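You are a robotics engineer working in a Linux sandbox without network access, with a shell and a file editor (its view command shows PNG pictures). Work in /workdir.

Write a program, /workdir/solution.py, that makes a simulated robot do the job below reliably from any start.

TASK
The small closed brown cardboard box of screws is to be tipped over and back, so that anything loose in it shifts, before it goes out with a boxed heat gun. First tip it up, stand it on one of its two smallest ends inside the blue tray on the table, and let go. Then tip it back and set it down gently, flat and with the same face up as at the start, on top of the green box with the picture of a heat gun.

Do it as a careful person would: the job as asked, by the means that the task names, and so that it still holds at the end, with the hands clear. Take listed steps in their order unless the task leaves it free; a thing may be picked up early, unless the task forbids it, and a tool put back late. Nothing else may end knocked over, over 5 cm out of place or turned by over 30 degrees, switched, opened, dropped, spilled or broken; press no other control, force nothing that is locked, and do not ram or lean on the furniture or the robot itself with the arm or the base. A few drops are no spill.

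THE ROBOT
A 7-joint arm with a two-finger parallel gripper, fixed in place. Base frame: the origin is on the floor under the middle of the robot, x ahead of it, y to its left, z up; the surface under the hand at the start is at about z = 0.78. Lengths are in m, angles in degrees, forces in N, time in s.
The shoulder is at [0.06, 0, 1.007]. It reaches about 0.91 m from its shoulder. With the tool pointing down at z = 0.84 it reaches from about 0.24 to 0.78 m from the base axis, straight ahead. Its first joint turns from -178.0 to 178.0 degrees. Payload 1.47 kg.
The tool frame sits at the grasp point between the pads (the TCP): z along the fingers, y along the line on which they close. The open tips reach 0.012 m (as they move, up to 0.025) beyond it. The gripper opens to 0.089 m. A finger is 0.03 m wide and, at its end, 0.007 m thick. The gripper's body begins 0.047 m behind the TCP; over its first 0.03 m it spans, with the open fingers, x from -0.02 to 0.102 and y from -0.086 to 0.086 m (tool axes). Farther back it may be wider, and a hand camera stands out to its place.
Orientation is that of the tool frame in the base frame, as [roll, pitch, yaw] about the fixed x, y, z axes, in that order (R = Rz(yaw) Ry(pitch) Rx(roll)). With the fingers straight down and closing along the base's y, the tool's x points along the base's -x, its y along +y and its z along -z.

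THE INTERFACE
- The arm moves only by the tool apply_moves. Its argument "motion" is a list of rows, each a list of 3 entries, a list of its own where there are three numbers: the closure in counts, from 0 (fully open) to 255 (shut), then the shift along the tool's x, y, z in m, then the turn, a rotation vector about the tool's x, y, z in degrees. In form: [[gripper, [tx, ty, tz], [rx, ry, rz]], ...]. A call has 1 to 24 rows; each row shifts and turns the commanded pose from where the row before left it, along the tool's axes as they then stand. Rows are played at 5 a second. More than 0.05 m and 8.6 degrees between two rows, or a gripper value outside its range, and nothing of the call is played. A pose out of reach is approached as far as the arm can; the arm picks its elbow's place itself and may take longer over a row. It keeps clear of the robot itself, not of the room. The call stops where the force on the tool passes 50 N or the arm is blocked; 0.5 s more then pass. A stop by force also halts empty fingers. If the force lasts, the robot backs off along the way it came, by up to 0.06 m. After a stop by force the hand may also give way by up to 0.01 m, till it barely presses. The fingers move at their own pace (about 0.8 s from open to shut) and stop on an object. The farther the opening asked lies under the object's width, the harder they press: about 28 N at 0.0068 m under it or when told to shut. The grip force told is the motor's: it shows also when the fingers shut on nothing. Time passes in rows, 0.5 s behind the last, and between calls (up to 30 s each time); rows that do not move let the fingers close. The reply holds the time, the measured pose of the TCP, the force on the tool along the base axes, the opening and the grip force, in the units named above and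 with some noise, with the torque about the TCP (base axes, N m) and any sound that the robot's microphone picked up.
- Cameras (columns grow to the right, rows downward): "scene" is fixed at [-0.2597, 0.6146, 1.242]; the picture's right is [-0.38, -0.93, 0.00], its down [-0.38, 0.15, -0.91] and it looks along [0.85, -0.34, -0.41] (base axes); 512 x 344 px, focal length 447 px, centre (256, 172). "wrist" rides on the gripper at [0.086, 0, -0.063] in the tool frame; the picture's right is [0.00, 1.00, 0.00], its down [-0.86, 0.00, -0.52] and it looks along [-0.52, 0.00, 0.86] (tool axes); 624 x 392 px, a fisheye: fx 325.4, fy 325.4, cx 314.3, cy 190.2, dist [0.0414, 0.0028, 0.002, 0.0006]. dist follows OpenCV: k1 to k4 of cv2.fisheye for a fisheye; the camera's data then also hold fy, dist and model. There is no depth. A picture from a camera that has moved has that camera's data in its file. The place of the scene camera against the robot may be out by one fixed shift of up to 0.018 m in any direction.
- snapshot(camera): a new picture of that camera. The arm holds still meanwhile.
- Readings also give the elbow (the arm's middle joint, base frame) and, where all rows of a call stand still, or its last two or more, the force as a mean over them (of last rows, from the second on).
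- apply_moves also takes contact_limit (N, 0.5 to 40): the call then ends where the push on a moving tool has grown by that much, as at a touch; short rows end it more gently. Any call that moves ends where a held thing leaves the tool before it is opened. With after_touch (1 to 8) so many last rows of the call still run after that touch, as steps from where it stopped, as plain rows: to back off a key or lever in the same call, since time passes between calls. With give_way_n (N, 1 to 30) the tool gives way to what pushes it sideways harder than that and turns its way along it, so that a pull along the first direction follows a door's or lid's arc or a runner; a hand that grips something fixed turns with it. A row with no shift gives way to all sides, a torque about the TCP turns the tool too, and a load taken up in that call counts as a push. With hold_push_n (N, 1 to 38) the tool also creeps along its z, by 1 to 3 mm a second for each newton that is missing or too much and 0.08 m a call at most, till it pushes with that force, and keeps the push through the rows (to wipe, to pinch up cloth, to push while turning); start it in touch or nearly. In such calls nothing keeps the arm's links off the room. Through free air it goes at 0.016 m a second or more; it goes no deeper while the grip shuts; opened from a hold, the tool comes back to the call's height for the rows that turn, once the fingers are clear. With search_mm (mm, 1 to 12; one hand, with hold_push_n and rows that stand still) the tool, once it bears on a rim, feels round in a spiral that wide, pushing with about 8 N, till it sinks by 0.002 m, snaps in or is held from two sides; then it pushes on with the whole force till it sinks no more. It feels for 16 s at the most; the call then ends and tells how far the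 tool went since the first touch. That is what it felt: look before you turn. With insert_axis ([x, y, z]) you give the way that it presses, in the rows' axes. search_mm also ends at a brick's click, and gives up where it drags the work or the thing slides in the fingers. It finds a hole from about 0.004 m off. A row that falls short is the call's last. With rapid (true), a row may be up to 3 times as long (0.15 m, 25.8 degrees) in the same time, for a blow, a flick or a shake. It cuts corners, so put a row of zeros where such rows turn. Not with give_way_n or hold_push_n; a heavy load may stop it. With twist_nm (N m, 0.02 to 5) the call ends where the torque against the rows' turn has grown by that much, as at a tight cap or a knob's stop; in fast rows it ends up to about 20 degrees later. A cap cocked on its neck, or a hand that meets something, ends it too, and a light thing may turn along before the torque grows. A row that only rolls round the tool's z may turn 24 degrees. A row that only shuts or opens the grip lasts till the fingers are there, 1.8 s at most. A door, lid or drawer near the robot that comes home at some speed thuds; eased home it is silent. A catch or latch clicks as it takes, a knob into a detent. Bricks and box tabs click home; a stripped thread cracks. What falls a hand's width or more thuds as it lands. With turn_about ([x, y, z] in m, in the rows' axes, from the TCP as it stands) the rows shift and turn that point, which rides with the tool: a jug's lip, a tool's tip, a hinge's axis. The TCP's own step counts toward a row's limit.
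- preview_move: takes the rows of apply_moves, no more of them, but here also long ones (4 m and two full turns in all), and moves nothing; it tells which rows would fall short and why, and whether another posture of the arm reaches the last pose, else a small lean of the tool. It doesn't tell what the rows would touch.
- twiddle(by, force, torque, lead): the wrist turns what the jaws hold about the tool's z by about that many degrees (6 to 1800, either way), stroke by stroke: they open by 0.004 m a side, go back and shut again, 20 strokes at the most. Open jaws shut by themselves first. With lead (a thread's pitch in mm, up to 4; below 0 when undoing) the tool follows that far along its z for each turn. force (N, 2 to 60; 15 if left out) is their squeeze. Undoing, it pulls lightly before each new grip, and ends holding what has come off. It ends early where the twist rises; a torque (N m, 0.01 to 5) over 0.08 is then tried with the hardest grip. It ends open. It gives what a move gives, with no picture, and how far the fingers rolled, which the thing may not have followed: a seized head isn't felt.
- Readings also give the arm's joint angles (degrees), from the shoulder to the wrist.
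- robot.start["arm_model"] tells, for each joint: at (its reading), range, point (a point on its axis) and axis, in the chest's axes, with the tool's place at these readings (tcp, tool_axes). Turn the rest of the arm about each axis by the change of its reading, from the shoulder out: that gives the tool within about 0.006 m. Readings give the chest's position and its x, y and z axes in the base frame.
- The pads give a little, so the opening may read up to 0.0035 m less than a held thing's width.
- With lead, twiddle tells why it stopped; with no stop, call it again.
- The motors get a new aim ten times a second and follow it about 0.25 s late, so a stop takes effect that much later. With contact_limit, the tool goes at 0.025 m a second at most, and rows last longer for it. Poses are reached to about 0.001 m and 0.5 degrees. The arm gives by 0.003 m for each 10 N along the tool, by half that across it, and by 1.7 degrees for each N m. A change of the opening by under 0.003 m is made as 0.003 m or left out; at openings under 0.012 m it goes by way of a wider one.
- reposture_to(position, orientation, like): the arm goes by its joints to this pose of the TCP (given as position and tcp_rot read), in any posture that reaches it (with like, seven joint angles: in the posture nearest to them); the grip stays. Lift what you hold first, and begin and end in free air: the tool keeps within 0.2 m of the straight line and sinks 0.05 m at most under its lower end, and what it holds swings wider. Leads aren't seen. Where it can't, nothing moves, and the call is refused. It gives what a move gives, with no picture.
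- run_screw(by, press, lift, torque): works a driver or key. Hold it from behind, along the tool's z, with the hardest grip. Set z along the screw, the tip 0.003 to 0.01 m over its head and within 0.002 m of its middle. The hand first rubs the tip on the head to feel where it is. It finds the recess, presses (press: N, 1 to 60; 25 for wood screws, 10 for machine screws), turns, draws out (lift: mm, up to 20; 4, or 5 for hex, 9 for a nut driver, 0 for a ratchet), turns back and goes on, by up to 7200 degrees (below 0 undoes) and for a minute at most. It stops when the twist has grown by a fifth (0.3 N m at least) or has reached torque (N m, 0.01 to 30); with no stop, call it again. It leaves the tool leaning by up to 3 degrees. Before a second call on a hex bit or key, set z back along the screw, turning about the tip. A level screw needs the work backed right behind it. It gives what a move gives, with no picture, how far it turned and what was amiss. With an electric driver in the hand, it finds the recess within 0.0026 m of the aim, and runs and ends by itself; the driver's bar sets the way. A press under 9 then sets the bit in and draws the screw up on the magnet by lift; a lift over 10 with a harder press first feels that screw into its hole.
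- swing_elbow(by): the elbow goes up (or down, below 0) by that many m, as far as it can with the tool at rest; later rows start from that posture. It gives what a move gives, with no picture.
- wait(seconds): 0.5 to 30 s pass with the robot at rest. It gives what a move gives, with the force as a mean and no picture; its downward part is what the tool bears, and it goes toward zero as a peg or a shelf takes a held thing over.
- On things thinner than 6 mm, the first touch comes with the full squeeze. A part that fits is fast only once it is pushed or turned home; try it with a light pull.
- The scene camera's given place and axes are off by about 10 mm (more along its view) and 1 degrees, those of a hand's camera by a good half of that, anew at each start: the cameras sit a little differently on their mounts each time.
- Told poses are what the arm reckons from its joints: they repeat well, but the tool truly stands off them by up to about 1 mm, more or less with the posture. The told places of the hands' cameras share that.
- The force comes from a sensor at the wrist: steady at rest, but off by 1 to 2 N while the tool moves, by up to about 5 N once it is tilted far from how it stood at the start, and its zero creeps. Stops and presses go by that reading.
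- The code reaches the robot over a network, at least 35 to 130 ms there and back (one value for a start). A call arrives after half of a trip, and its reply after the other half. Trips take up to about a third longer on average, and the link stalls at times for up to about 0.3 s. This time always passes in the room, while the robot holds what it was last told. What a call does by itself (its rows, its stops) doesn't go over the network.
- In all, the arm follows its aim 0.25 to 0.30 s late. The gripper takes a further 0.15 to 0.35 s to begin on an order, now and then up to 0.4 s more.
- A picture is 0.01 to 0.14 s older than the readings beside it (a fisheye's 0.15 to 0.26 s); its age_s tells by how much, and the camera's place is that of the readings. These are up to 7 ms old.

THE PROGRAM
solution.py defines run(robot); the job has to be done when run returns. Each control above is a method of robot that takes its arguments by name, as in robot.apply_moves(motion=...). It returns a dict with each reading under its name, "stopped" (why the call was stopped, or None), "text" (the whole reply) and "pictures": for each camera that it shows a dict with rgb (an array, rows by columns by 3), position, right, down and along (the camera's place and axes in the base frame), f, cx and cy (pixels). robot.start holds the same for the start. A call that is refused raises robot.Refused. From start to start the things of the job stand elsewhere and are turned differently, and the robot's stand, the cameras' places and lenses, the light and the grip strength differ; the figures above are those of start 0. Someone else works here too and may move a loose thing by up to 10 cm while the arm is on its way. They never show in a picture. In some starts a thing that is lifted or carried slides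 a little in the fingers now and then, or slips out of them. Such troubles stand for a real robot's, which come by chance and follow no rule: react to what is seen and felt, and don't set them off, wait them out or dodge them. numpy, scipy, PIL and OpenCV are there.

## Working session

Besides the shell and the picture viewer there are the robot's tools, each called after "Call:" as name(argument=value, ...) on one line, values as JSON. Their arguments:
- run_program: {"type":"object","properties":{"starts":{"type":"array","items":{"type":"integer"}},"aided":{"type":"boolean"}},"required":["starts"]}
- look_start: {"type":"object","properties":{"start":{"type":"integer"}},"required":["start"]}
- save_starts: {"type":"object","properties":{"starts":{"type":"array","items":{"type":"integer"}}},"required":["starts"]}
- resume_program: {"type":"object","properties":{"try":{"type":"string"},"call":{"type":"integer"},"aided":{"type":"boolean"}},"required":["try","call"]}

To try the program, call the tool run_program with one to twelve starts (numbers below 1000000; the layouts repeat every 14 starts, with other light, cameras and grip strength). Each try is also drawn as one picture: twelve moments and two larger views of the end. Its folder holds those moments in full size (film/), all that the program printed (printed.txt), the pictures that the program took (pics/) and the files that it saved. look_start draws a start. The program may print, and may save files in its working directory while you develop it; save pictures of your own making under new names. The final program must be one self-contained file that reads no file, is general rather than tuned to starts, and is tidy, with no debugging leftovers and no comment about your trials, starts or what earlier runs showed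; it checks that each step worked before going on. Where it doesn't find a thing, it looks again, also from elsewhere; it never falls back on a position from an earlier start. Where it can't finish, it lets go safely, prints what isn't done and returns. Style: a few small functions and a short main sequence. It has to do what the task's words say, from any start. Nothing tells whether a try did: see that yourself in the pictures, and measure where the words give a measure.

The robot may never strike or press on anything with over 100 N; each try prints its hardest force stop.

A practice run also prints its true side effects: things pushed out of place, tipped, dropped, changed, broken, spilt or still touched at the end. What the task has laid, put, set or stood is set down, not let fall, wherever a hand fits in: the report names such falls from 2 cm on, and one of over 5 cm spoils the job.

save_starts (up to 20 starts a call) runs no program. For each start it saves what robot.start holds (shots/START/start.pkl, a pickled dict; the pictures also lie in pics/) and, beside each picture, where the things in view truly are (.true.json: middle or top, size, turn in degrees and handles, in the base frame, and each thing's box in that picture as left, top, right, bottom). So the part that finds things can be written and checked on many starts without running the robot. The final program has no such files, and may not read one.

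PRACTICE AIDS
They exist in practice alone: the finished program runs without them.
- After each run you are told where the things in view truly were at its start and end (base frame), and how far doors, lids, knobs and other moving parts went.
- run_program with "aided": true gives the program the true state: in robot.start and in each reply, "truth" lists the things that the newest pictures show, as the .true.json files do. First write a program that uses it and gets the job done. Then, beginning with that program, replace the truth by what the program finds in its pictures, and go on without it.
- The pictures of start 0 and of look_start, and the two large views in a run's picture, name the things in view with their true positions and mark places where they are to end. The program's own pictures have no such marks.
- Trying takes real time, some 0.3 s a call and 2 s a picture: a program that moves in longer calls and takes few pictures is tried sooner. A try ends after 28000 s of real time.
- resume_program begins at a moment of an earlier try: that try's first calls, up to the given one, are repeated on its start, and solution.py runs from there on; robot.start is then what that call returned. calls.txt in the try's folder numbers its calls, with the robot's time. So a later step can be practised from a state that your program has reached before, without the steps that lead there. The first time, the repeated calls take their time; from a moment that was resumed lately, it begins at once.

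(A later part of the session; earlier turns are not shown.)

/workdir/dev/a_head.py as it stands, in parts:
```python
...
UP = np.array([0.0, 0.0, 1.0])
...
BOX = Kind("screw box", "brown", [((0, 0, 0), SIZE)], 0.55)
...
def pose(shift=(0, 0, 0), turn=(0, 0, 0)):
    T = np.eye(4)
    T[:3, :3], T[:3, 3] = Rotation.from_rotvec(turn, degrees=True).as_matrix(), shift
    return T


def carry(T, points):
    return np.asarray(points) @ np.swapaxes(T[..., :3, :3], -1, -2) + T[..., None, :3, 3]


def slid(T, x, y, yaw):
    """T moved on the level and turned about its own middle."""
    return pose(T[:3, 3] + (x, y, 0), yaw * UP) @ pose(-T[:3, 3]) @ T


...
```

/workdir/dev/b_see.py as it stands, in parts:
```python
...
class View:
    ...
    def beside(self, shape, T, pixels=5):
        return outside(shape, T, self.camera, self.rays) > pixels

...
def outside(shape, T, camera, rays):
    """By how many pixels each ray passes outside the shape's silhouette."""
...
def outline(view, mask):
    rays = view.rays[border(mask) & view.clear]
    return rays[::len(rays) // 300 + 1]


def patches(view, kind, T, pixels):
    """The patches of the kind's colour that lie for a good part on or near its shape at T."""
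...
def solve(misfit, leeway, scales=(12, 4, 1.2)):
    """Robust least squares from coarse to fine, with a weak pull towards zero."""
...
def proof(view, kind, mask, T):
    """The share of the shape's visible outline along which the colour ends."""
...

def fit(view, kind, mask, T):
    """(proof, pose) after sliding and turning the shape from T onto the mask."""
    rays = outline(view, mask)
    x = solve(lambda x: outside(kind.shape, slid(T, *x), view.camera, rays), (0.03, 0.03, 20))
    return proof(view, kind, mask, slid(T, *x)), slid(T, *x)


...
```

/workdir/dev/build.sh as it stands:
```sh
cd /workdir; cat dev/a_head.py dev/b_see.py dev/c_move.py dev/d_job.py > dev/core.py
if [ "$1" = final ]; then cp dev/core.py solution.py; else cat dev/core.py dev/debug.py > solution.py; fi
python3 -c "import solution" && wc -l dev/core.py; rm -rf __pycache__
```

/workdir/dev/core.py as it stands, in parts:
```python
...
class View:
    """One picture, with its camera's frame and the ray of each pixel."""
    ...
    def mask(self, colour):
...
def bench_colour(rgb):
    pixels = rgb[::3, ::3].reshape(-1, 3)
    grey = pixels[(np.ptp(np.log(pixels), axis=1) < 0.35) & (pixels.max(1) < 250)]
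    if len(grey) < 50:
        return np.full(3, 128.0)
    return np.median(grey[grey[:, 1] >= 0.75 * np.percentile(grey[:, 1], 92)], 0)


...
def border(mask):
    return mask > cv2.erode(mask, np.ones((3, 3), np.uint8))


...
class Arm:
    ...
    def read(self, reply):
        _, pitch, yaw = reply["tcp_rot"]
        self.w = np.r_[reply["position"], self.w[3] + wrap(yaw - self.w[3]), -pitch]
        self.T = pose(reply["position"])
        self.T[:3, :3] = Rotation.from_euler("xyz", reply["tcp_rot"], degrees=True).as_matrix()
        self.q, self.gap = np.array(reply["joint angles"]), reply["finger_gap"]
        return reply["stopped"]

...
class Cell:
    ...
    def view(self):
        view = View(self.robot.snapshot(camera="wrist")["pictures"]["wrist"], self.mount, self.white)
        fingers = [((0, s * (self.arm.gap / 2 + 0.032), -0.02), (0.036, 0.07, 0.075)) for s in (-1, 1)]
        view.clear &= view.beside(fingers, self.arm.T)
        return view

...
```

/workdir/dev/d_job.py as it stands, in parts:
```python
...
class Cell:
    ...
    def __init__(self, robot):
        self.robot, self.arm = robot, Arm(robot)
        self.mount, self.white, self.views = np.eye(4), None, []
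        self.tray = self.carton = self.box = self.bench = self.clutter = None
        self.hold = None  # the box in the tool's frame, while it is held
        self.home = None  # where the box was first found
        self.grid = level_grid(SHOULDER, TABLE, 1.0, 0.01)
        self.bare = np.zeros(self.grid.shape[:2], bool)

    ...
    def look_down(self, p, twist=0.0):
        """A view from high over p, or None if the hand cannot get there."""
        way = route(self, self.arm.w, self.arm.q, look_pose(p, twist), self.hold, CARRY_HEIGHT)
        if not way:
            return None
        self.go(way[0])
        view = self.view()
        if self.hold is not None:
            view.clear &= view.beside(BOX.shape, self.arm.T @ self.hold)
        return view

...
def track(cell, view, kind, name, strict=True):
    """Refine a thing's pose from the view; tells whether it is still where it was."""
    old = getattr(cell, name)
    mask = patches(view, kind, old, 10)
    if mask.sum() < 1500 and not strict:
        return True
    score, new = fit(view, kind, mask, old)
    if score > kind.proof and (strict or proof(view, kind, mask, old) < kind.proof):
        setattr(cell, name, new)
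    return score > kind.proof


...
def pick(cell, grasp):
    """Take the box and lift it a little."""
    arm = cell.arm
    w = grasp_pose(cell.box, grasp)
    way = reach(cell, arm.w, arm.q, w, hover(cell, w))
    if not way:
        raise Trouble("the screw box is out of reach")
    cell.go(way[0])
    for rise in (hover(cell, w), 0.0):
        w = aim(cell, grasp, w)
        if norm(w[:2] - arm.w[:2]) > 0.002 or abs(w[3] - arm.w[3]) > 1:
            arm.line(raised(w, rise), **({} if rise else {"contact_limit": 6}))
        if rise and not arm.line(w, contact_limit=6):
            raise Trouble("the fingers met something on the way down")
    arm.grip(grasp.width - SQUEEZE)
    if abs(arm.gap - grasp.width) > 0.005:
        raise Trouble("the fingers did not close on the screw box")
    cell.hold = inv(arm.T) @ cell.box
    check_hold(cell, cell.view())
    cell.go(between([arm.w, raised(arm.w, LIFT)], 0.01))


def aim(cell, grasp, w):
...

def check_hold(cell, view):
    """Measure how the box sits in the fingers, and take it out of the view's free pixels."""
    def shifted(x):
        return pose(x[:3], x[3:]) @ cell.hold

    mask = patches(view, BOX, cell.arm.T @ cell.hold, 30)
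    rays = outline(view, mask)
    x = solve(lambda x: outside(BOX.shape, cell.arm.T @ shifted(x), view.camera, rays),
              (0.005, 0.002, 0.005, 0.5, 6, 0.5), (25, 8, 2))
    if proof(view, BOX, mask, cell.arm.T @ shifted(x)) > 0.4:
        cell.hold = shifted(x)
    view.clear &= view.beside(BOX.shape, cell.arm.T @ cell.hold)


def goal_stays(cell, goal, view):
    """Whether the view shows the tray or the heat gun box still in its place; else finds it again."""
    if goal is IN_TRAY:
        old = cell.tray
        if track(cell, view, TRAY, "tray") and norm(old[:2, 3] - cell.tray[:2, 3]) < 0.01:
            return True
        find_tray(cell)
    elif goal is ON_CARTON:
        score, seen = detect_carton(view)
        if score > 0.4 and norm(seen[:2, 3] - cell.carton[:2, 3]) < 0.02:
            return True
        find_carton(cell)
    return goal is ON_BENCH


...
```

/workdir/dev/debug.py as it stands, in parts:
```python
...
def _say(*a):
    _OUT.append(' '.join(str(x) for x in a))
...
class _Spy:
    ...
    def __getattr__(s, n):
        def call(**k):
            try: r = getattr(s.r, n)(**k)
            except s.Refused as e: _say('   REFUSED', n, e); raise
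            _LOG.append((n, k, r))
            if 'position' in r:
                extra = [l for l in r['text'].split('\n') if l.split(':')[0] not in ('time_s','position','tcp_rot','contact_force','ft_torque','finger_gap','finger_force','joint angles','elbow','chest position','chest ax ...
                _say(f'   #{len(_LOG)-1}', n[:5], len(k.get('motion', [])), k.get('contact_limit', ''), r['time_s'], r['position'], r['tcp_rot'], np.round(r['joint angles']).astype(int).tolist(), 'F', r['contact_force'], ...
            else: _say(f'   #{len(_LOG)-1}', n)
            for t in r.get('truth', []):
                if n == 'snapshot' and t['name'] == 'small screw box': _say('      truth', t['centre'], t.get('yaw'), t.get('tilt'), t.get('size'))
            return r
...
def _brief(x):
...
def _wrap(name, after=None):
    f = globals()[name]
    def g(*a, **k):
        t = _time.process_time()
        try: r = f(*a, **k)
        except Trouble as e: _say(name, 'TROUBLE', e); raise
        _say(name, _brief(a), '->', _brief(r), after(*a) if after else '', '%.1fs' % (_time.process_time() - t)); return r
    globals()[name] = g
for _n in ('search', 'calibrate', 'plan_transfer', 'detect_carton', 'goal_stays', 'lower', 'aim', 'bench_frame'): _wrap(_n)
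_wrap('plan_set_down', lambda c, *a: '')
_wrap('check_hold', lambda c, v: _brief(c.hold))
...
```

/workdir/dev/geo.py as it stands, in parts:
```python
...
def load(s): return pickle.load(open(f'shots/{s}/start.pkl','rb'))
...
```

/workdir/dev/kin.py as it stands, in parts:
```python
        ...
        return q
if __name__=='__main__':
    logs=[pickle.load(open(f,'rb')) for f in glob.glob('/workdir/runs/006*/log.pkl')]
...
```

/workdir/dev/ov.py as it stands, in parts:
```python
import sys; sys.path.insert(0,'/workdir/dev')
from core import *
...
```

```bash
cd /workdir && cut -c1-260 runs/007_start5/trace.txt
```

```text
   #1 apply 5  1.7 [0.4205, 0.118, 1.1202] [180.0, 0.0, 180.0] [73, -26, -41, 110, -17, 91, -145] F [-0.1, 0.0, 0.0] 0.0889 0.0  
   #2 repos 0  4.2 [0.37, 0.2197, 1.1203] [-179.9, -10.1, 90.2] [32, -23, -2, 116, 8, 82, -60] F [0.0, 0.1, 0.3] 0.0889 0.0  
   #3 apply 5  5.8 [0.4026, 0.1621, 1.0803] [179.7, -30.7, 90.7] [31, -28, -18, 130, 23, 70, -83] F [-0.1, -0.4, 0.4] 0.0889 0.1  
   #4 snapshot
      truth [0.207, 0.47, 0.797] 178.0 0 [0.07, 0.1, 0.035]
   #5 apply 18  11.0 [0.314, 0.2878, 1.0804] [-179.8, -30.8, -16.5] [7, -40, 44, 130, -1, 66, 64] F [-0.2, 0.0, 0.4] 0.0889 0.1  
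   #6 snapshot
      truth [0.207, 0.47, 0.797] 178.0 0 [0.07, 0.1, 0.035]
calibrate ((., .), T([0.3909 0.2643 0.84  ] rv[ 0.   0.  82.6])) -> (T([ 0.0056  0.0041 -0.0041] rv[-0.1 -0.2  0. ]), T([0.3961 0.2584 0.84  ] rv[ 0.   0.  82.5]))  0.1s
bench_frame (arr(850, 3)) -> (T([0.3652 0.356  0.    ] rv[ 0.   0.  44.3]), 0.380)  0.0s
bench_frame (arr(1078, 3)) -> (T([0.3623 0.3589 0.    ] rv[ 0.   0.  44.7]), 0.380)  0.0s
detect_carton (.) -> (0.313, T([0.1635 0.1237 0.82  ] rv[  0.   0. 168.]))  0.1s
detect_carton (.) -> (0.316, T([0.3448 0.5254 0.82  ] rv[ 0.  0. 64.]))  0.1s
   #7 apply 15  15.1 [0.1947, 0.4282, 1.0805] [179.9, -31.1, 72.4] [52, -30, 18, 137, 15, 41, -11] F [-0.1, -0.5, 0.3] 0.0889 0.0  
   #8 snapshot
      truth [0.207, 0.47, 0.797] 178.0 0 [0.07, 0.1, 0.035]
detect_carton (.) -> (0.321, T([-0.0478  0.4854  0.82  ] rv[  0.   0. 152.]))  0.1s
   #9 apply 20  20.0 [0.5622, 0.0676, 1.0803] [179.7, -31.0, 7.9] [12, -17, -4, 128, -2, 38, 2] F [0.0, 0.0, -0.1] 0.0889 0.0  
   #10 snapshot
      truth [0.207, 0.47, 0.797] 178.0 0 [0.07, 0.1, 0.035]
detect_carton (.) -> (0.845, T([ 0.6757 -0.0086  0.82  ] rv[   0.    0. -140.]))  0.1s
   #11 apply 5  22.0 [0.5956, -0.0075, 1.0795] [-179.7, -30.8, -0.8] [8, -11, -9, 122, -2, 38, 2] F [-0.1, -0.2, 0.4] 0.0889 0.0  
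   #12 snapshot
      truth [0.207, 0.47, 0.797] 178.0 0 [0.07, 0.1, 0.035]
detect_carton (.) -> (0.891, T([ 0.674  -0.0098  0.82  ] rv[   0.    0. -140.]))  0.1s
search (., heat gun box, ., ()) -> (T([ 0.674  -0.0098  0.82  ] rv[   0.    0. -140.]), .)  0.5s
bench_frame (arr(1355, 3)) -> (T([0.3594 0.3618 0.    ] rv[ 0.   0.  45.2]), 0.380)  0.0s
   #13 apply 22  27.6 [0.1852, 0.3966, 1.0787] [-179.8, -30.8, 72.2] [52, -37, 17, 142, 17, 44, -13] F [-0.1, -0.2, -0.1] 0.0889 0.0  
   #14 snapshot
      truth [0.207, 0.47, 0.797] 178.0 0 [0.07, 0.1, 0.035]
search (., screw box, ., ([0.2087 0.4723 0.7975])) -> (T([0.2078 0.4691 0.7975] rv[ 0.   0.  -2.2]), .)  0.2s
track (., ., blue tray, tray) -> True T([0.3961 0.2584 0.84  ] rv[ 0.   0.  82.5]) proof 0.88 0.1s
bench_frame (arr(2668, 3)) -> (T([0.3593 0.3619 0.    ] rv[ 0.   0.  45.2]), 0.380)  0.0s
find_box (.) -> None T([0.2078 0.4691 0.7975] rv[ 0.   0.  -2.2]) 0.7s
plan_set_down (., [  0.2089   0.4971   0.8381  87.821  -30.    ], [ 60.3278  46.8856  22.9682  77.6254 -19.9365  89.3217  -1.0354], tray_spots, T([-0.019   0.      0.0232] rv[-150.    0.   90.]), [0. 1. 0.], None) -> (arr(22, 5), [  0.3743   0.2823   0.862  11
plan_transfer (., tray_spots) -> (Grasp(front=array([0., 1., 0.]), spot=array([0.    , 0.028 , 0.0106]), tilt=np.float64(-30.0), width=np.float64(0.07), up=array([0., 1., 0.])), tray_spots, None)  1.3s
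   #15 apply 11  32.2 [0.2098, 0.4969, 0.8784] [179.9, 29.8, 87.8] [61, 42, 23, 74, -18, 97, -3] F [0.1, 0.5, 0.2] 0.0889 0.1  
   #16 snapshot
      truth [0.207, 0.47, 0.797] 178.0 0 [0.07, 0.1, 0.035]
track (., ., screw box, box) -> True T([0.2086 0.4653 0.7975] rv[ 0.  0. -2.]) proof 0.95 0.1s
aim (., Grasp(front=array([0., 1., 0.]), spot=array([0.    , 0.028 , 0.0106]), tilt=np.float64(-30.0), width=np.float64(0.07), up=array([0., 1., 0.])), [  0.2089   0.4971   0.8081  87.821  -30.    ]) -> [  0.2096   0.4932   0.8081  88.0003 -30.    ]  0.1s
   #17 apply 3  33.7 [0.2092, 0.494, 0.8784] [179.8, 30.2, 88.2] [61, 42, 23, 74, -18, 97, -3] F [0.2, 0.6, 0.2] 0.0889 0.0  
   #18 apply 5 6 37.5 [0.2096, 0.4931, 0.8077] [179.8, 30.2, 87.8] [61, 46, 22, 79, -20, 89, -1] F [0.0, 0.3, 0.3] 0.0889 0.1  
   #19 snapshot
      truth [0.207, 0.47, 0.797] 178.0 0 [0.07, 0.1, 0.035]
track (., ., screw box, box) -> True T([0.2091 0.4618 0.7975] rv[ 0.  0. -2.]) proof 0.78 0.1s
aim (., Grasp(front=array([0., 1., 0.]), spot=array([0.    , 0.028 , 0.0106]), tilt=np.float64(-30.0), width=np.float64(0.07), up=array([0., 1., 0.])), [  0.2096   0.4932   0.8081  88.0003 -30.    ]) -> [  0.2101   0.4898   0.8081  88.0053 -30.    ]  0.1s
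   #20 apply 3 6 39.0 [0.2105, 0.4895, 0.8077] [-179.7, 29.9, 88.0] [60, 45, 22, 80, -19, 88, -2] F [-0.3, 0.6, 0.1] 0.0889 0.0  
   #21 apply 6  41.2 [0.2103, 0.4897, 0.8082] [-179.6, 29.9, 88.0] [60, 45, 22, 80, -19, 88, -2] F [0.0, 0.3, 0.7] 0.0688 16.2  
   #22 snapshot
      truth [0.21, 0.47, 0.798] 178.0 0 [0.07, 0.1, 0.035]
check_hold (., .) -> None T([-0.0184  0.0015  0.022 ] rv[-150.4    1.    90.1]) 0.1s
   #23 apply 6  43.3 [0.2102, 0.4902, 0.8375] [179.9, 29.8, 88.2] [60, 43, 23, 79, -19, 91, -2] F [0.2, 0.2, -0.5] 0.0688 16.5  
plan_set_down (., [  0.2102   0.4902   0.8375  88.2    -29.8   ], [ 60.   43.   22.7  79.1 -18.9  91.2  -2.2], tray_spots, T([-0.0184  0.0015  0.022 ] rv[-150.4    1.    90.1]), [0. 1. 0.], None) -> (arr(22, 5), [  0.374    0.2921   0.8609 112.5547  60.4491]) 
   #24 apply 24  49.7 [0.3734, 0.2908, 1.0011] [179.8, -60.5, 112.6] [36, -7, -20, 133, 60, 76, -125] F [-0.4, -0.4, -0.2] 0.0688 16.4  
   #25 snapshot
      truth [0.369, 0.301, 0.981] -158.0 90 [0.07, 0.1, 0.035]
check_hold (., .) -> None T([-0.0162 -0.0003  0.0211] rv[-149.9    0.2   90.9]) 0.1s
track (., ., blue tray, tray) -> True T([0.3955 0.2574 0.84  ] rv[ 0.   0.  82.7]) proof 0.98 0.1s
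goal_stays (., tray_spots, .) -> True  0.1s
   #26 apply 3  51.3 [0.3755, 0.2923, 0.9987] [-179.8, -59.7, 112.2] [36, -6, -20, 133, 60, 76, -124] F [-0.3, -0.4, -0.2] 0.0688 16.9  
   #27 apply 15 5 57.4 [0.3753, 0.2935, 0.8707] [-179.8, -59.8, 112.2] [35, 10, -18, 136, 70, 71, -144] F [-0.1, -0.4, -0.2] 0.0688 17.1  
   #28 apply 23 2.5 61.3 [0.3755, 0.2927, 0.8546] [179.4, -60.0, 112.9] [38, 13, -22, 135, 72, 72, -147] F [0.0, -0.5, 0.8] 0.0688 16.4 stopped in row 17: the force on the tool changed by as much as was asked; the commanded pose now lies on the row's line, as 
lower (., [  0.3757   0.2927   0.8587 112.5547  59.8858]) -> True  0.0s
   #29 apply 6  63.7 [0.3754, 0.2927, 0.8547] [179.4, -60.0, 113.0] [38, 13, -22, 135, 72, 72, -147] F [0.0, -0.5, 0.5] 0.0889 0.1  
   #30 apply 8  65.9 [0.3762, 0.2925, 0.9396] [-179.6, -59.8, 112.9] [38, 1, -22, 134, 64, 74, -133] F [-0.1, 0.0, 0.5] 0.0889 0.1  
   #31 wait 0  68.0 [0.3762, 0.2925, 0.9395] [-179.6, -59.8, 112.9] [38, 1, -22, 134, 64, 74, -133] F [0.0, -0.1, 0.4] 0.0889 0.1  
   #32 snapshot
      truth [0.372, 0.302, 0.834] -158.0 90 [0.07, 0.1, 0.035]
track (., ., screw box, box) -> True T([0.3721 0.3009 0.834 ] rv[90.  0. 20.]) proof 0.75 0.1s
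plan_set_down (., [  0.3758   0.2907   0.892  109.9523  52.5   ], [  40.0192    6.719   -19.7929  138.3074   68.0371   61.7328 -138.9054], carton_spots, T([-0.0156  0.      0.0257] rv[-142.5    0.    90. ]), [0. 0. 1.], None) -> (arr(20, 5), [  0.6507   0.0261
plan_transfer (., carton_spots) -> (Grasp(front=array([-0., -0., -1.]), spot=array([0.    , 0.028 , 0.0109]), tilt=np.float64(52.5), width=np.float64(0.07), up=array([0., 0., 1.])), carton_spots, None)  0.1s
   #33 apply 4  69.8 [0.3754, 0.2912, 0.9406] [179.8, -52.5, 110.1] [40, -4, -20, 137, 60, 64, -126] F [-0.1, -0.2, 0.2] 0.0889 0.2  
   #34 snapshot
      truth [0.372, 0.302, 0.834] -158.0 90 [0.07, 0.1, 0.035]
track (., ., screw box, box) -> True T([0.3719 0.3006 0.834 ] rv[90.   0.  21.9]) proof 0.87 0.1s
aim (., Grasp(front=array([-0., -0., -1.]), spot=array([0.    , 0.028 , 0.0109]), tilt=np.float64(52.5), width=np.float64(0.07), up=array([0., 0., 1.])), [  0.3758   0.2907   0.862  109.9523  52.5   ]) -> [  0.376    0.2904   0.862  111.8935  52.5   ]  0.1s
   #35 apply 3  71.3 [0.3762, 0.2906, 0.9393] [179.8, -52.6, 111.9] [39, -3, -20, 136, 59, 66, -127] F [-0.2, -0.3, 0.3] 0.0889 0.0  
   #36 apply 5 6 75.4 [0.3755, 0.2903, 0.8622] [179.8, -52.6, 111.9] [39, 8, -19, 137, 67, 63, -139] F [0.0, -0.6, 0.1] 0.0889 0.0  
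   #37 snapshot
      truth [0.372, 0.302, 0.834] -158.0 90 [0.07, 0.1, 0.035]
track (., ., screw box, box) -> True T([0.374  0.3014 0.834 ] rv[90.   0.  22.2]) proof 0.67 0.0s
aim (., Grasp(front=array([-0., -0., -1.]), spot=array([0.    , 0.028 , 0.0109]), tilt=np.float64(52.5), width=np.float64(0.07), up=array([0., 0., 1.])), [  0.376    0.2904   0.862  111.8935  52.5   ]) -> [  0.3781   0.2912   0.862  112.2129  52.5   ]  0.1s
   #38 apply 3 6 76.9 [0.3788, 0.291, 0.8623] [-179.8, -52.4, 112.4] [38, 8, -19, 136, 66, 64, -139] F [-0.1, -0.4, 0.2] 0.0889 0.1  
   #39 apply 6  79.4 [0.3789, 0.2909, 0.8626] [-179.6, -52.4, 112.3] [38, 8, -19, 136, 66, 64, -139] F [-0.6, -0.6, 3.2] 0.0688 16.9  
   #40 snapshot
      truth [0.374, 0.303, 0.834] -158.0 90 [0.07, 0.1, 0.035]
check_hold (., .) -> None T([-0.0175  0.0007  0.0299] rv[-141.2    0.9   90. ]) 0.1s
   #41 apply 6  81.4 [0.3785, 0.2907, 0.8916] [179.9, -52.5, 112.3] [38, 4, -19, 136, 63, 65, -135] F [-0.2, -0.4, -0.4] 0.0688 16.9  
plan_set_down (., [  0.3785   0.2907   0.8916 112.3     52.5   ], [  38.3    3.8  -18.8  136.2   63.1   64.6 -134.7], carton_spots, T([-0.0175  0.0007  0.0299] rv[-141.2    0.9   90. ]), [0. 0. 1.], None) -> (arr(21, 5), [  0.6481   0.0296   0.8898 119.0824 -3
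   #42 apply 23  86.7 [0.6481, 0.0299, 0.9699] [-179.9, 38.7, 119.2] [37, 18, -25, 104, -38, 54, -85] F [0.2, 0.3, -0.7] 0.0688 16.4  
   #43 snapshot
      truth [0.662, 0.005, 0.957] -151.0 1 [0.07, 0.1, 0.035]
check_hold (., .) -> None T([-0.017  -0.0082  0.0264] rv[-145.4  -10.2  101.5]) 0.1s
detect_carton (.) -> (0.794, T([ 0.6807 -0.013   0.82  ] rv[   0.    0. -140.]))  0.1s
goal_stays (., carton_spots, .) -> True  0.1s
   #44 apply 3  88.3 [0.6573, 0.0314, 0.9686] [179.8, 35.8, 119.1] [35, 19, -24, 102, -33, 54, -88] F [-0.1, 0.2, -0.8] 0.0688 17.0  
   #45 apply 9 5 92.0 [0.6571, 0.0302, 0.9011] [-179.9, 35.9, 118.9] [34, 24, -24, 105, -35, 47, -83] F [0.1, 0.4, -0.7] 0.0688 16.9  
   #46 apply 24 2.5 94.9 [0.6573, 0.0304, 0.893] [-179.8, 36.0, 119.0] [34, 25, -24, 106, -35, 46, -82] F [0.1, 0.2, 0.6] 0.0688 16.9 stopped in row 11: the force on the tool changed by as much as was asked; the commanded pose now lies on the row's line, as fa
lower (., [  0.6574   0.0312   0.8889 119.0824 -35.8477]) -> True  0.0s
   #47 apply 6  97.1 [0.6573, 0.0304, 0.8929] [-179.8, 36.0, 119.0] [34, 25, -24, 106, -35, 46, -82] F [0.0, 0.1, -0.1] 0.0889 0.0  
   #48 apply 7  99.1 [0.6579, 0.0305, 0.9628] [-179.9, 36.0, 119.0] [34, 20, -23, 102, -34, 54, -88] F [0.0, 0.1, 0.0] 0.0889 0.0  
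   #49 wait 0  101.2 [0.6578, 0.0306, 0.9627] [-179.9, 36.0, 119.0] [34, 20, -23, 102, -34, 54, -88] F [-0.1, 0.2, 0.0] 0.0889 0.0  
   #50 snapshot
      truth [0.671, 0.006, 0.877] -151.0 0 [0.07, 0.1, 0.035]
track (., ., screw box, box) -> True T([0.6739 0.0021 0.8775] rv[ 0.   0.  28.5]) proof 0.88 0.0s
```

View /workdir/runs/007_start5/film.png

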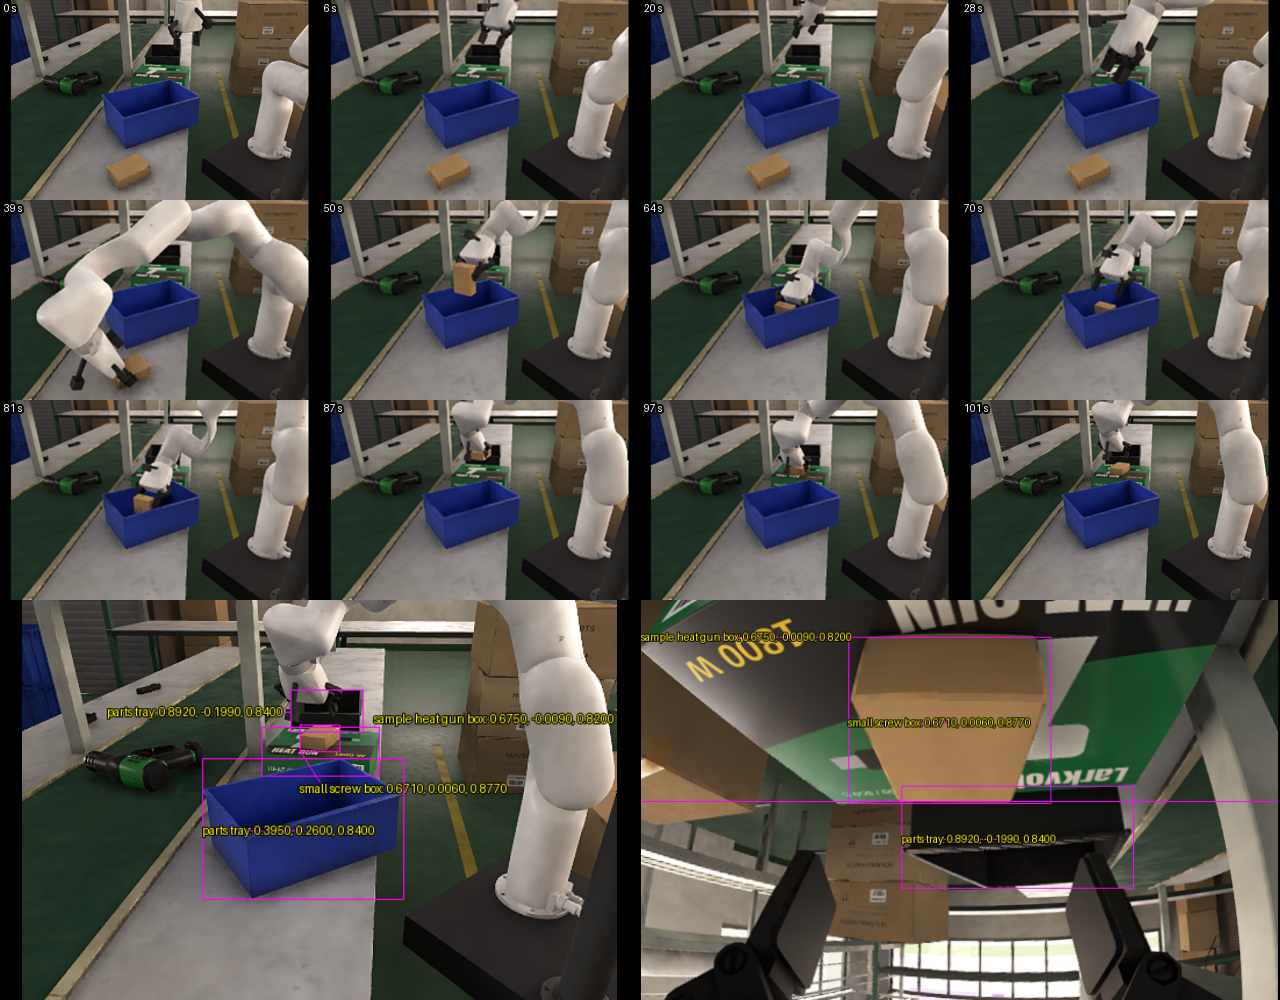

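```bash
cd /workdir && cat > dev/sheet.py <<'E'
import sys, pickle, numpy as np, cv2
sys.path.insert(0,'/workdir/dev')
from core import *
def sheet(run, ids, colour='brown', out='/workdir/dev/v.png', cols=2):
    L=pickle.load(open(f'/workdir/runs/{run}/log.pkl','rb'))
    snaps=[i for i,l in enumerate(L) if l[0]=='snapshot']
    white=bench_colour(np.vstack([View(L[i][2]['pictures']['wrist']).rgb for i in snaps[:2]]))
    ims=[]
    for i in ids or snaps:
        p=L[i][2]['pictures']['wrist']; v=View(p,white=white); im=p['rgb'].copy()
        if colour: im[border(v.mask(colour))]=(255,0,255)
        cv2.putText(im,str(i),(5,20),0,0.7,(255,255,0),2); ims.append(im)
    while len(ims)%cols: ims.append(ims[0]*0)
    S=np.vstack([np.hstack(ims[i:i+cols]) for i in range(0,len(ims),cols)])
    if cols>2: S=cv2.resize(S,None,fx=2.4/cols,fy=2.4/cols,interpolation=cv2.INTER_AREA)
    cv2.imwrite(out,S[...,::-1])
if __name__=='__main__':
    ids=[int(a) for a in sys.argv[2:]]
    sheet(sys.argv[1],ids,cols=2 if 0<len(ids)<=6 else 4)
E
export OMP_NUM_THREADS=1; python3 dev/sheet.py 007_start5 16 19 25 37 40 43
```

```text
(no output)
```

View /workdir/dev/v.png

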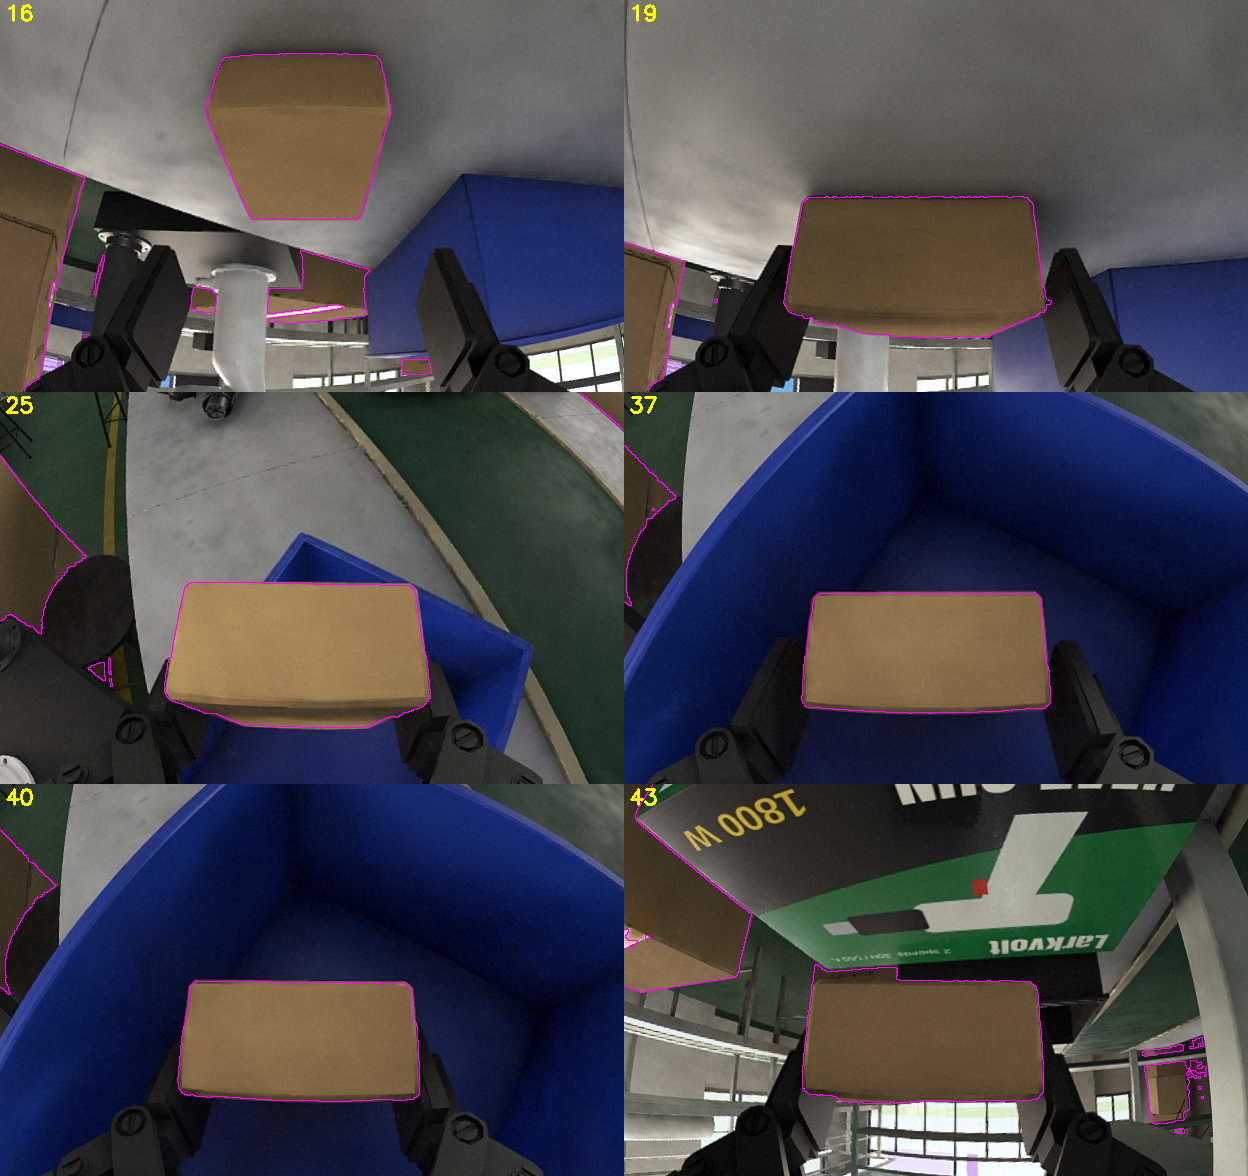

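```bash
cd /workdir && python3 - <<'E'
import re
p='dev/b_see.py'; s=open(p).read()
s=s.replace('''def fit(view, kind, mask, T):
    """(proof, pose) after sliding and turning the shape from T onto the mask."""
    rays = outline(view, mask)
    x = solve(lambda x: outside(kind.shape, slid(T, *x), view.camera, rays), (0.03, 0.03, 20))
    return proof(view, kind, mask, slid(T, *x)), slid(T, *x)
''','''def fit(view, kind, mask, T, leeway=(0.03, 0.03, 20), move=slid):
    """(proof, pose) after moving the shape from T onto the mask."""
    rays = outline(view, mask)
    x = solve(lambda x: outside(kind.shape, move(T, *x), view.camera, rays), leeway)
    return proof(view, kind, mask, move(T, *x)), move(T, *x)
''')
open(p,'w').write(s)
p='dev/a_head.py'; s=open(p).read()
s=s.replace('''def slid(T, x, y, yaw):
    """T moved on the level and turned about its own middle."""
    return pose(T[:3, 3] + (x, y, 0), yaw * UP)''','''def slid(T, x, y, yaw, z=0.0):
    """T shifted, and turned on the level about its own middle."""
    return pose(T[:3, 3] + (x, y, z), yaw * UP)''')
open(p,'w').write(s)
p='dev/d_job.py'; s=open(p).read()
s=s.replace('''        self.hold = None  # the box in the tool's frame, while it is held
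''','''        self.hold = self.seen_hold = None  # the held box in the tool's frame, and as pictured
        self.width = 0.0  # of the box between the fingers
''')
s=s.replace('''    score, new = fit(view, kind, mask, old)
''','''    score, new = fit(view, kind, mask, old, (0.03, 0.03, 20, 0.001))
    new[2, 3] = old[2, 3]
''')
s=s.replace('''    cell.hold = inv(arm.T) @ cell.box
    check_hold(cell, cell.view())
''','''    cell.hold = inv(arm.T) @ cell.box
    view = cell.view()
    _, seen = fit(view, BOX, patches(view, BOX, cell.box, 30), cell.box, (0.005, 0.005, 2, 0.005))
    cell.seen_hold = inv(arm.T) @ seen
''')
a=s.index('def check_hold'); b=s.index('def goal_stays')
s=s[:a]+'''def check_hold(cell, view):
    """Measure how the box has slid in the fingers, and take it out of the view's free pixels."""
    def slip(T, x, z, pitch):
        return hand @ pose((x, 0, z), (0, pitch, 0)) @ inv(hand) @ T

    hand = cell.arm.T
    old = hand @ cell.seen_hold
    score, new = fit(view, BOX, patches(view, BOX, old, 30), old, (0.005, 0.005, 1), slip)
    if score > 0.4:
        cell.hold = inv(hand) @ new @ inv(old) @ hand @ cell.hold
        cell.seen_hold = inv(hand) @ new
    view.clear &= view.beside(BOX.shape, hand @ cell.seen_hold)


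'''+s[b:]
s=s.replace('''            view.clear &= view.beside(BOX.shape, self.arm.T @ self.hold)''','''            view.clear &= view.beside(BOX.shape, self.arm.T @ self.seen_hold)''')
open(p,'w').write(s)
p='dev/debug.py'; s=open(p).read()
s=s.replace('''            if 'position' in r:
''','''            if 'position' in r:
                s.T = pose(r['position']); s.T[:3, :3] = Rotation.from_euler('xyz', r['tcp_rot'], degrees=True).as_matrix()
''')
s=s.replace("""if n == 'snapshot' and t['name'] == 'small screw box': _say('      truth', t['centre'], t.get('yaw'), t.get('tilt'), t.get('size'))""",
"""if t['name'] == 'small screw box' and (n == 'snapshot' or t['centre'] != s.truth):
                    s.truth = t['centre']; _say('      truth', t['centre'], t.get('yaw'), t.get('tilt'), 'in tool', carry(inv(s.T), t['centre'])[0].round(3))""")
s=s.replace("r['stopped'] or '', extra or ''","(r['stopped'] or '')[:70], extra or ''")
s=s.replace("_wrap('plan_set_down', lambda c, *a: '')","")
s=s.replace("_say(name, _brief(a), '->'","_say(name, _brief([x for x in a if isinstance(x, (Kind, Goal))]), '->'")
open(p,'w').write(s)
E
sh dev/build.sh
```

```text
946 dev/core.py
```

Call:
run_program(starts=[6,12,7,4,26,33], aided=true)

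```text
start 6: the program ran to its end; ended at 98 s after 43 calls; force stops 0; side effects: none; picture: runs/008_start6/film.png
truly, at the start (base frame, m): small screw box middle [0.126, 0.694, 0.797], turned -135.0 degrees; sample heat gun box middle [0.529, 0.306, 0.82], turned -135.0 degrees
truly, at the end (base frame, m): small screw box middle [0.207, 0.732, 0.797], turned -138.0 degrees; sample heat gun box middle [0.529, 0.306, 0.82], turned -135.0 degrees; parts tray middle [0.352, 0.547, 0.84], turned -61.0 degrees; heat gun middle [-0.047, 0.861, 0.816], turned -65.0 degrees; heat gun switch middle [-0.052, 0.893, 0.816], slid to 0.0 (shut 0.0, open 0.016)
truly, parts that move: heat gun switch slides from 0 (shut) to 16 (open) mm: 0 at the start, 0 to 0 on the way, 0 at the end
Looking again: the screw box is not where it was.
Looking again: there is no free way to take the screw box.
Looking again: there is no free way to take the screw box.
Looking again: there is no free way to take the screw box.
Looking again: there is no free way to take the screw box.
Looking again: there is no free way to take the screw box.
Looking again: there is no free way to take the screw box.
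Looking again: there is no free way to take the screw box.
Looking again: there is no free way to take the screw box.
Not done: standing the screw box in the tray and laying it on the heat gun box; too many tries went wrong.

start 12: the program ran to its end; ended at 266 s after 129 calls; force stops 0; side effects: none; picture: runs/008_start12/film.png
truly, at the start (base frame, m): small screw box middle [0.239, 0.615, 0.797], turned 57.0 degrees; parts tray top [0.392, 0.443, 0.784], turned -44.0 degrees; sample heat gun box middle [0.578, 0.177, 0.82], turned 44.0 degrees; parts tray middle [0.392, 0.443, 0.84], turned -44.0 degrees
truly, at the end (base frame, m): small screw box middle [0.587, 0.165, 0.877], turned -161.0 degrees; sample heat gun box middle [0.578, 0.177, 0.82], turned 44.0 degrees; parts tray middle [0.816, 0.019, 0.84], turned -43.0 degrees; parts tray middle [0.392, 0.443, 0.84], turned -44.0 degrees
truly, parts that move: heat gun switch slides from 0 (shut) to 16 (open) mm: 0 at the start, 0 to 0 on the way, 0 at the end
Looking again: the arm was stopped on its way.
Looking again: the arm was stopped on its way.
Looking again: the screw box did not stay as it was set down.
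Looking again: the arm was stopped on its way.
Done: the screw box stood on end in the tray and now lies on the heat gun box.

start 7: the program ran to its end; ended at 220 s after 116 calls; force stops 0; side effects: none; picture: runs/008_start7/film.png
truly, at the start (base frame, m): small screw box middle [0.088, 0.591, 0.797], turned -135.0 degrees; sample heat gun box middle [0.491, 0.202, 0.82], turned -135.0 degrees; parts tray middle [0.228, 0.414, 0.84], turned -107.0 degrees
truly, at the end (base frame, m): small screw box middle [0.201, 0.448, 0.801], turned 170.0 degrees; parts tray top [0.228, 0.414, 0.784], turned -107.0 degrees; sample heat gun box middle [0.491, 0.202, 0.82], turned -135.0 degrees; parts tray middle [0.228, 0.414, 0.84], turned -107.0 degrees
truly, parts that move: heat gun switch slides from 0 (shut) to 16 (open) mm: 0 at the start, 0 to 0 on the way, 0 at the end
Looking again: the screw box is not where it was.
Looking again: the screw box is not where it was.
Looking again: the screw box is not where it was.
Looking again: the arm was stopped on its way.
Looking again: there is no free way to take the screw box.
Looking again: there is no free way to take the screw box.
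Looking again: there is no free way to take the screw box.
Looking again: there is no free way to take the screw box.
Not done: laying it on the heat gun box; too many tries went wrong.

start 4: the program ran to its end; ended at 216 s after 104 calls; force stops 0; side effects: none; picture: runs/008_start4/film.png
truly, at the start (base frame, m): small screw box middle [0.133, 0.561, 0.797], turned -37.0 degrees; parts tray top [0.327, 0.463, 0.784], turned -129.0 degrees; sample heat gun box middle [0.549, 0.215, 0.82], turned -135.0 degrees; parts tray middle [0.327, 0.463, 0.84], turned -129.0 degrees; parts tray middle [0.761, 0.003, 0.84], turned -43.0 degrees
truly, at the end (base frame, m): small screw box middle [0.257, 0.418, 0.834], turned -75.0 degrees; parts tray top [0.327, 0.463, 0.784], turned -129.0 degrees; sample heat gun box middle [0.549, 0.215, 0.82], turned -135.0 degrees; parts tray middle [0.327, 0.463, 0.84], turned -129.0 degrees
truly, parts that move: heat gun switch slides from 0 (shut) to 16 (open) mm: 0 at the start, 0 to 0 on the way, 0 at the end
Looking again: the screw box did not stay as it was set down.
Looking again: the screw box is not where it was.
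Looking again: the screw box is not where it was.
Looking again: the screw box is not where it was.
Looking again: the screw box has been moved.
Looking again: the screw box has been moved.
Looking again: the screw box has been moved.
Looking again: the screw box has been moved.
Looking again: the screw box is not where it was.
Looking again: the screw box has been moved.
Not done: laying it on the heat gun box; too many tries went wrong.

start 26: the program ran to its end; ended at 343 s after 151 calls; force stops 0; side effects: none; picture: runs/008_start26/film.png
truly, at the start (base frame, m): small screw box middle [0.239, 0.615, 0.797], turned 57.0 degrees; sample heat gun box middle [0.578, 0.177, 0.82], turned 44.0 degrees; parts tray middle [0.816, 0.019, 0.84], turned -43.0 degrees
truly, at the end (base frame, m): small screw box middle [0.408, 0.461, 0.834], turned -97.0 degrees; sample heat gun box middle [0.578, 0.177, 0.82], turned 44.0 degrees; parts tray middle [0.392, 0.443, 0.84], turned -44.0 degrees
truly, parts that move: heat gun switch slides from 0 (shut) to 16 (open) mm: 0 at the start, 0 to 0 on the way, 0 at the end
Looking again: the arm was stopped on its way.
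Looking again: the screw box is not where it was.
Looking again: the screw box is not where it was.
Looking again: the screw box is not where it was.
Looking again: the screw box is not where it was.
Looking again: the screw box is not where it was.
Looking again: the screw box is not where it was.
Looking again: the screw box is not where it was.
Looking again: the screw box is not where it was.
Looking again: the screw box is not where it was.
Not done: laying it on the heat gun box; too many tries went wrong.

start 33: the program ran to its end; ended at 105 s after 50 calls; force stops 0; side effects: none; picture: runs/008_start33/film.png
truly, at the start (base frame, m): small screw box middle [0.207, 0.47, 0.797], turned 178.0 degrees; parts tray top [0.395, 0.26, 0.784], turned -97.0 degrees; sample heat gun box middle [0.675, -0.009, 0.82], turned -140.0 degrees; parts tray middle [0.395, 0.26, 0.84], turned -97.0 degrees; parts tray middle [0.892, -0.199, 0.84], turned -43.0 degrees
truly, at the end (base frame, m): small screw box middle [0.663, -0.001, 0.877], turned -151.0 degrees; sample heat gun box middle [0.675, -0.009, 0.82], turned -140.0 degrees; parts tray middle [0.892, -0.199, 0.84], turned -43.0 degrees; parts tray middle [0.395, 0.26, 0.84], turned -97.0 degrees
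truly, parts that move: heat gun switch slides from 0 (shut) to 16 (open) mm: 0 at the start, 0 to 0 on the way, 0 at the end
Done: the screw box stood on end in the tray and now lies on the heat gun box.
```

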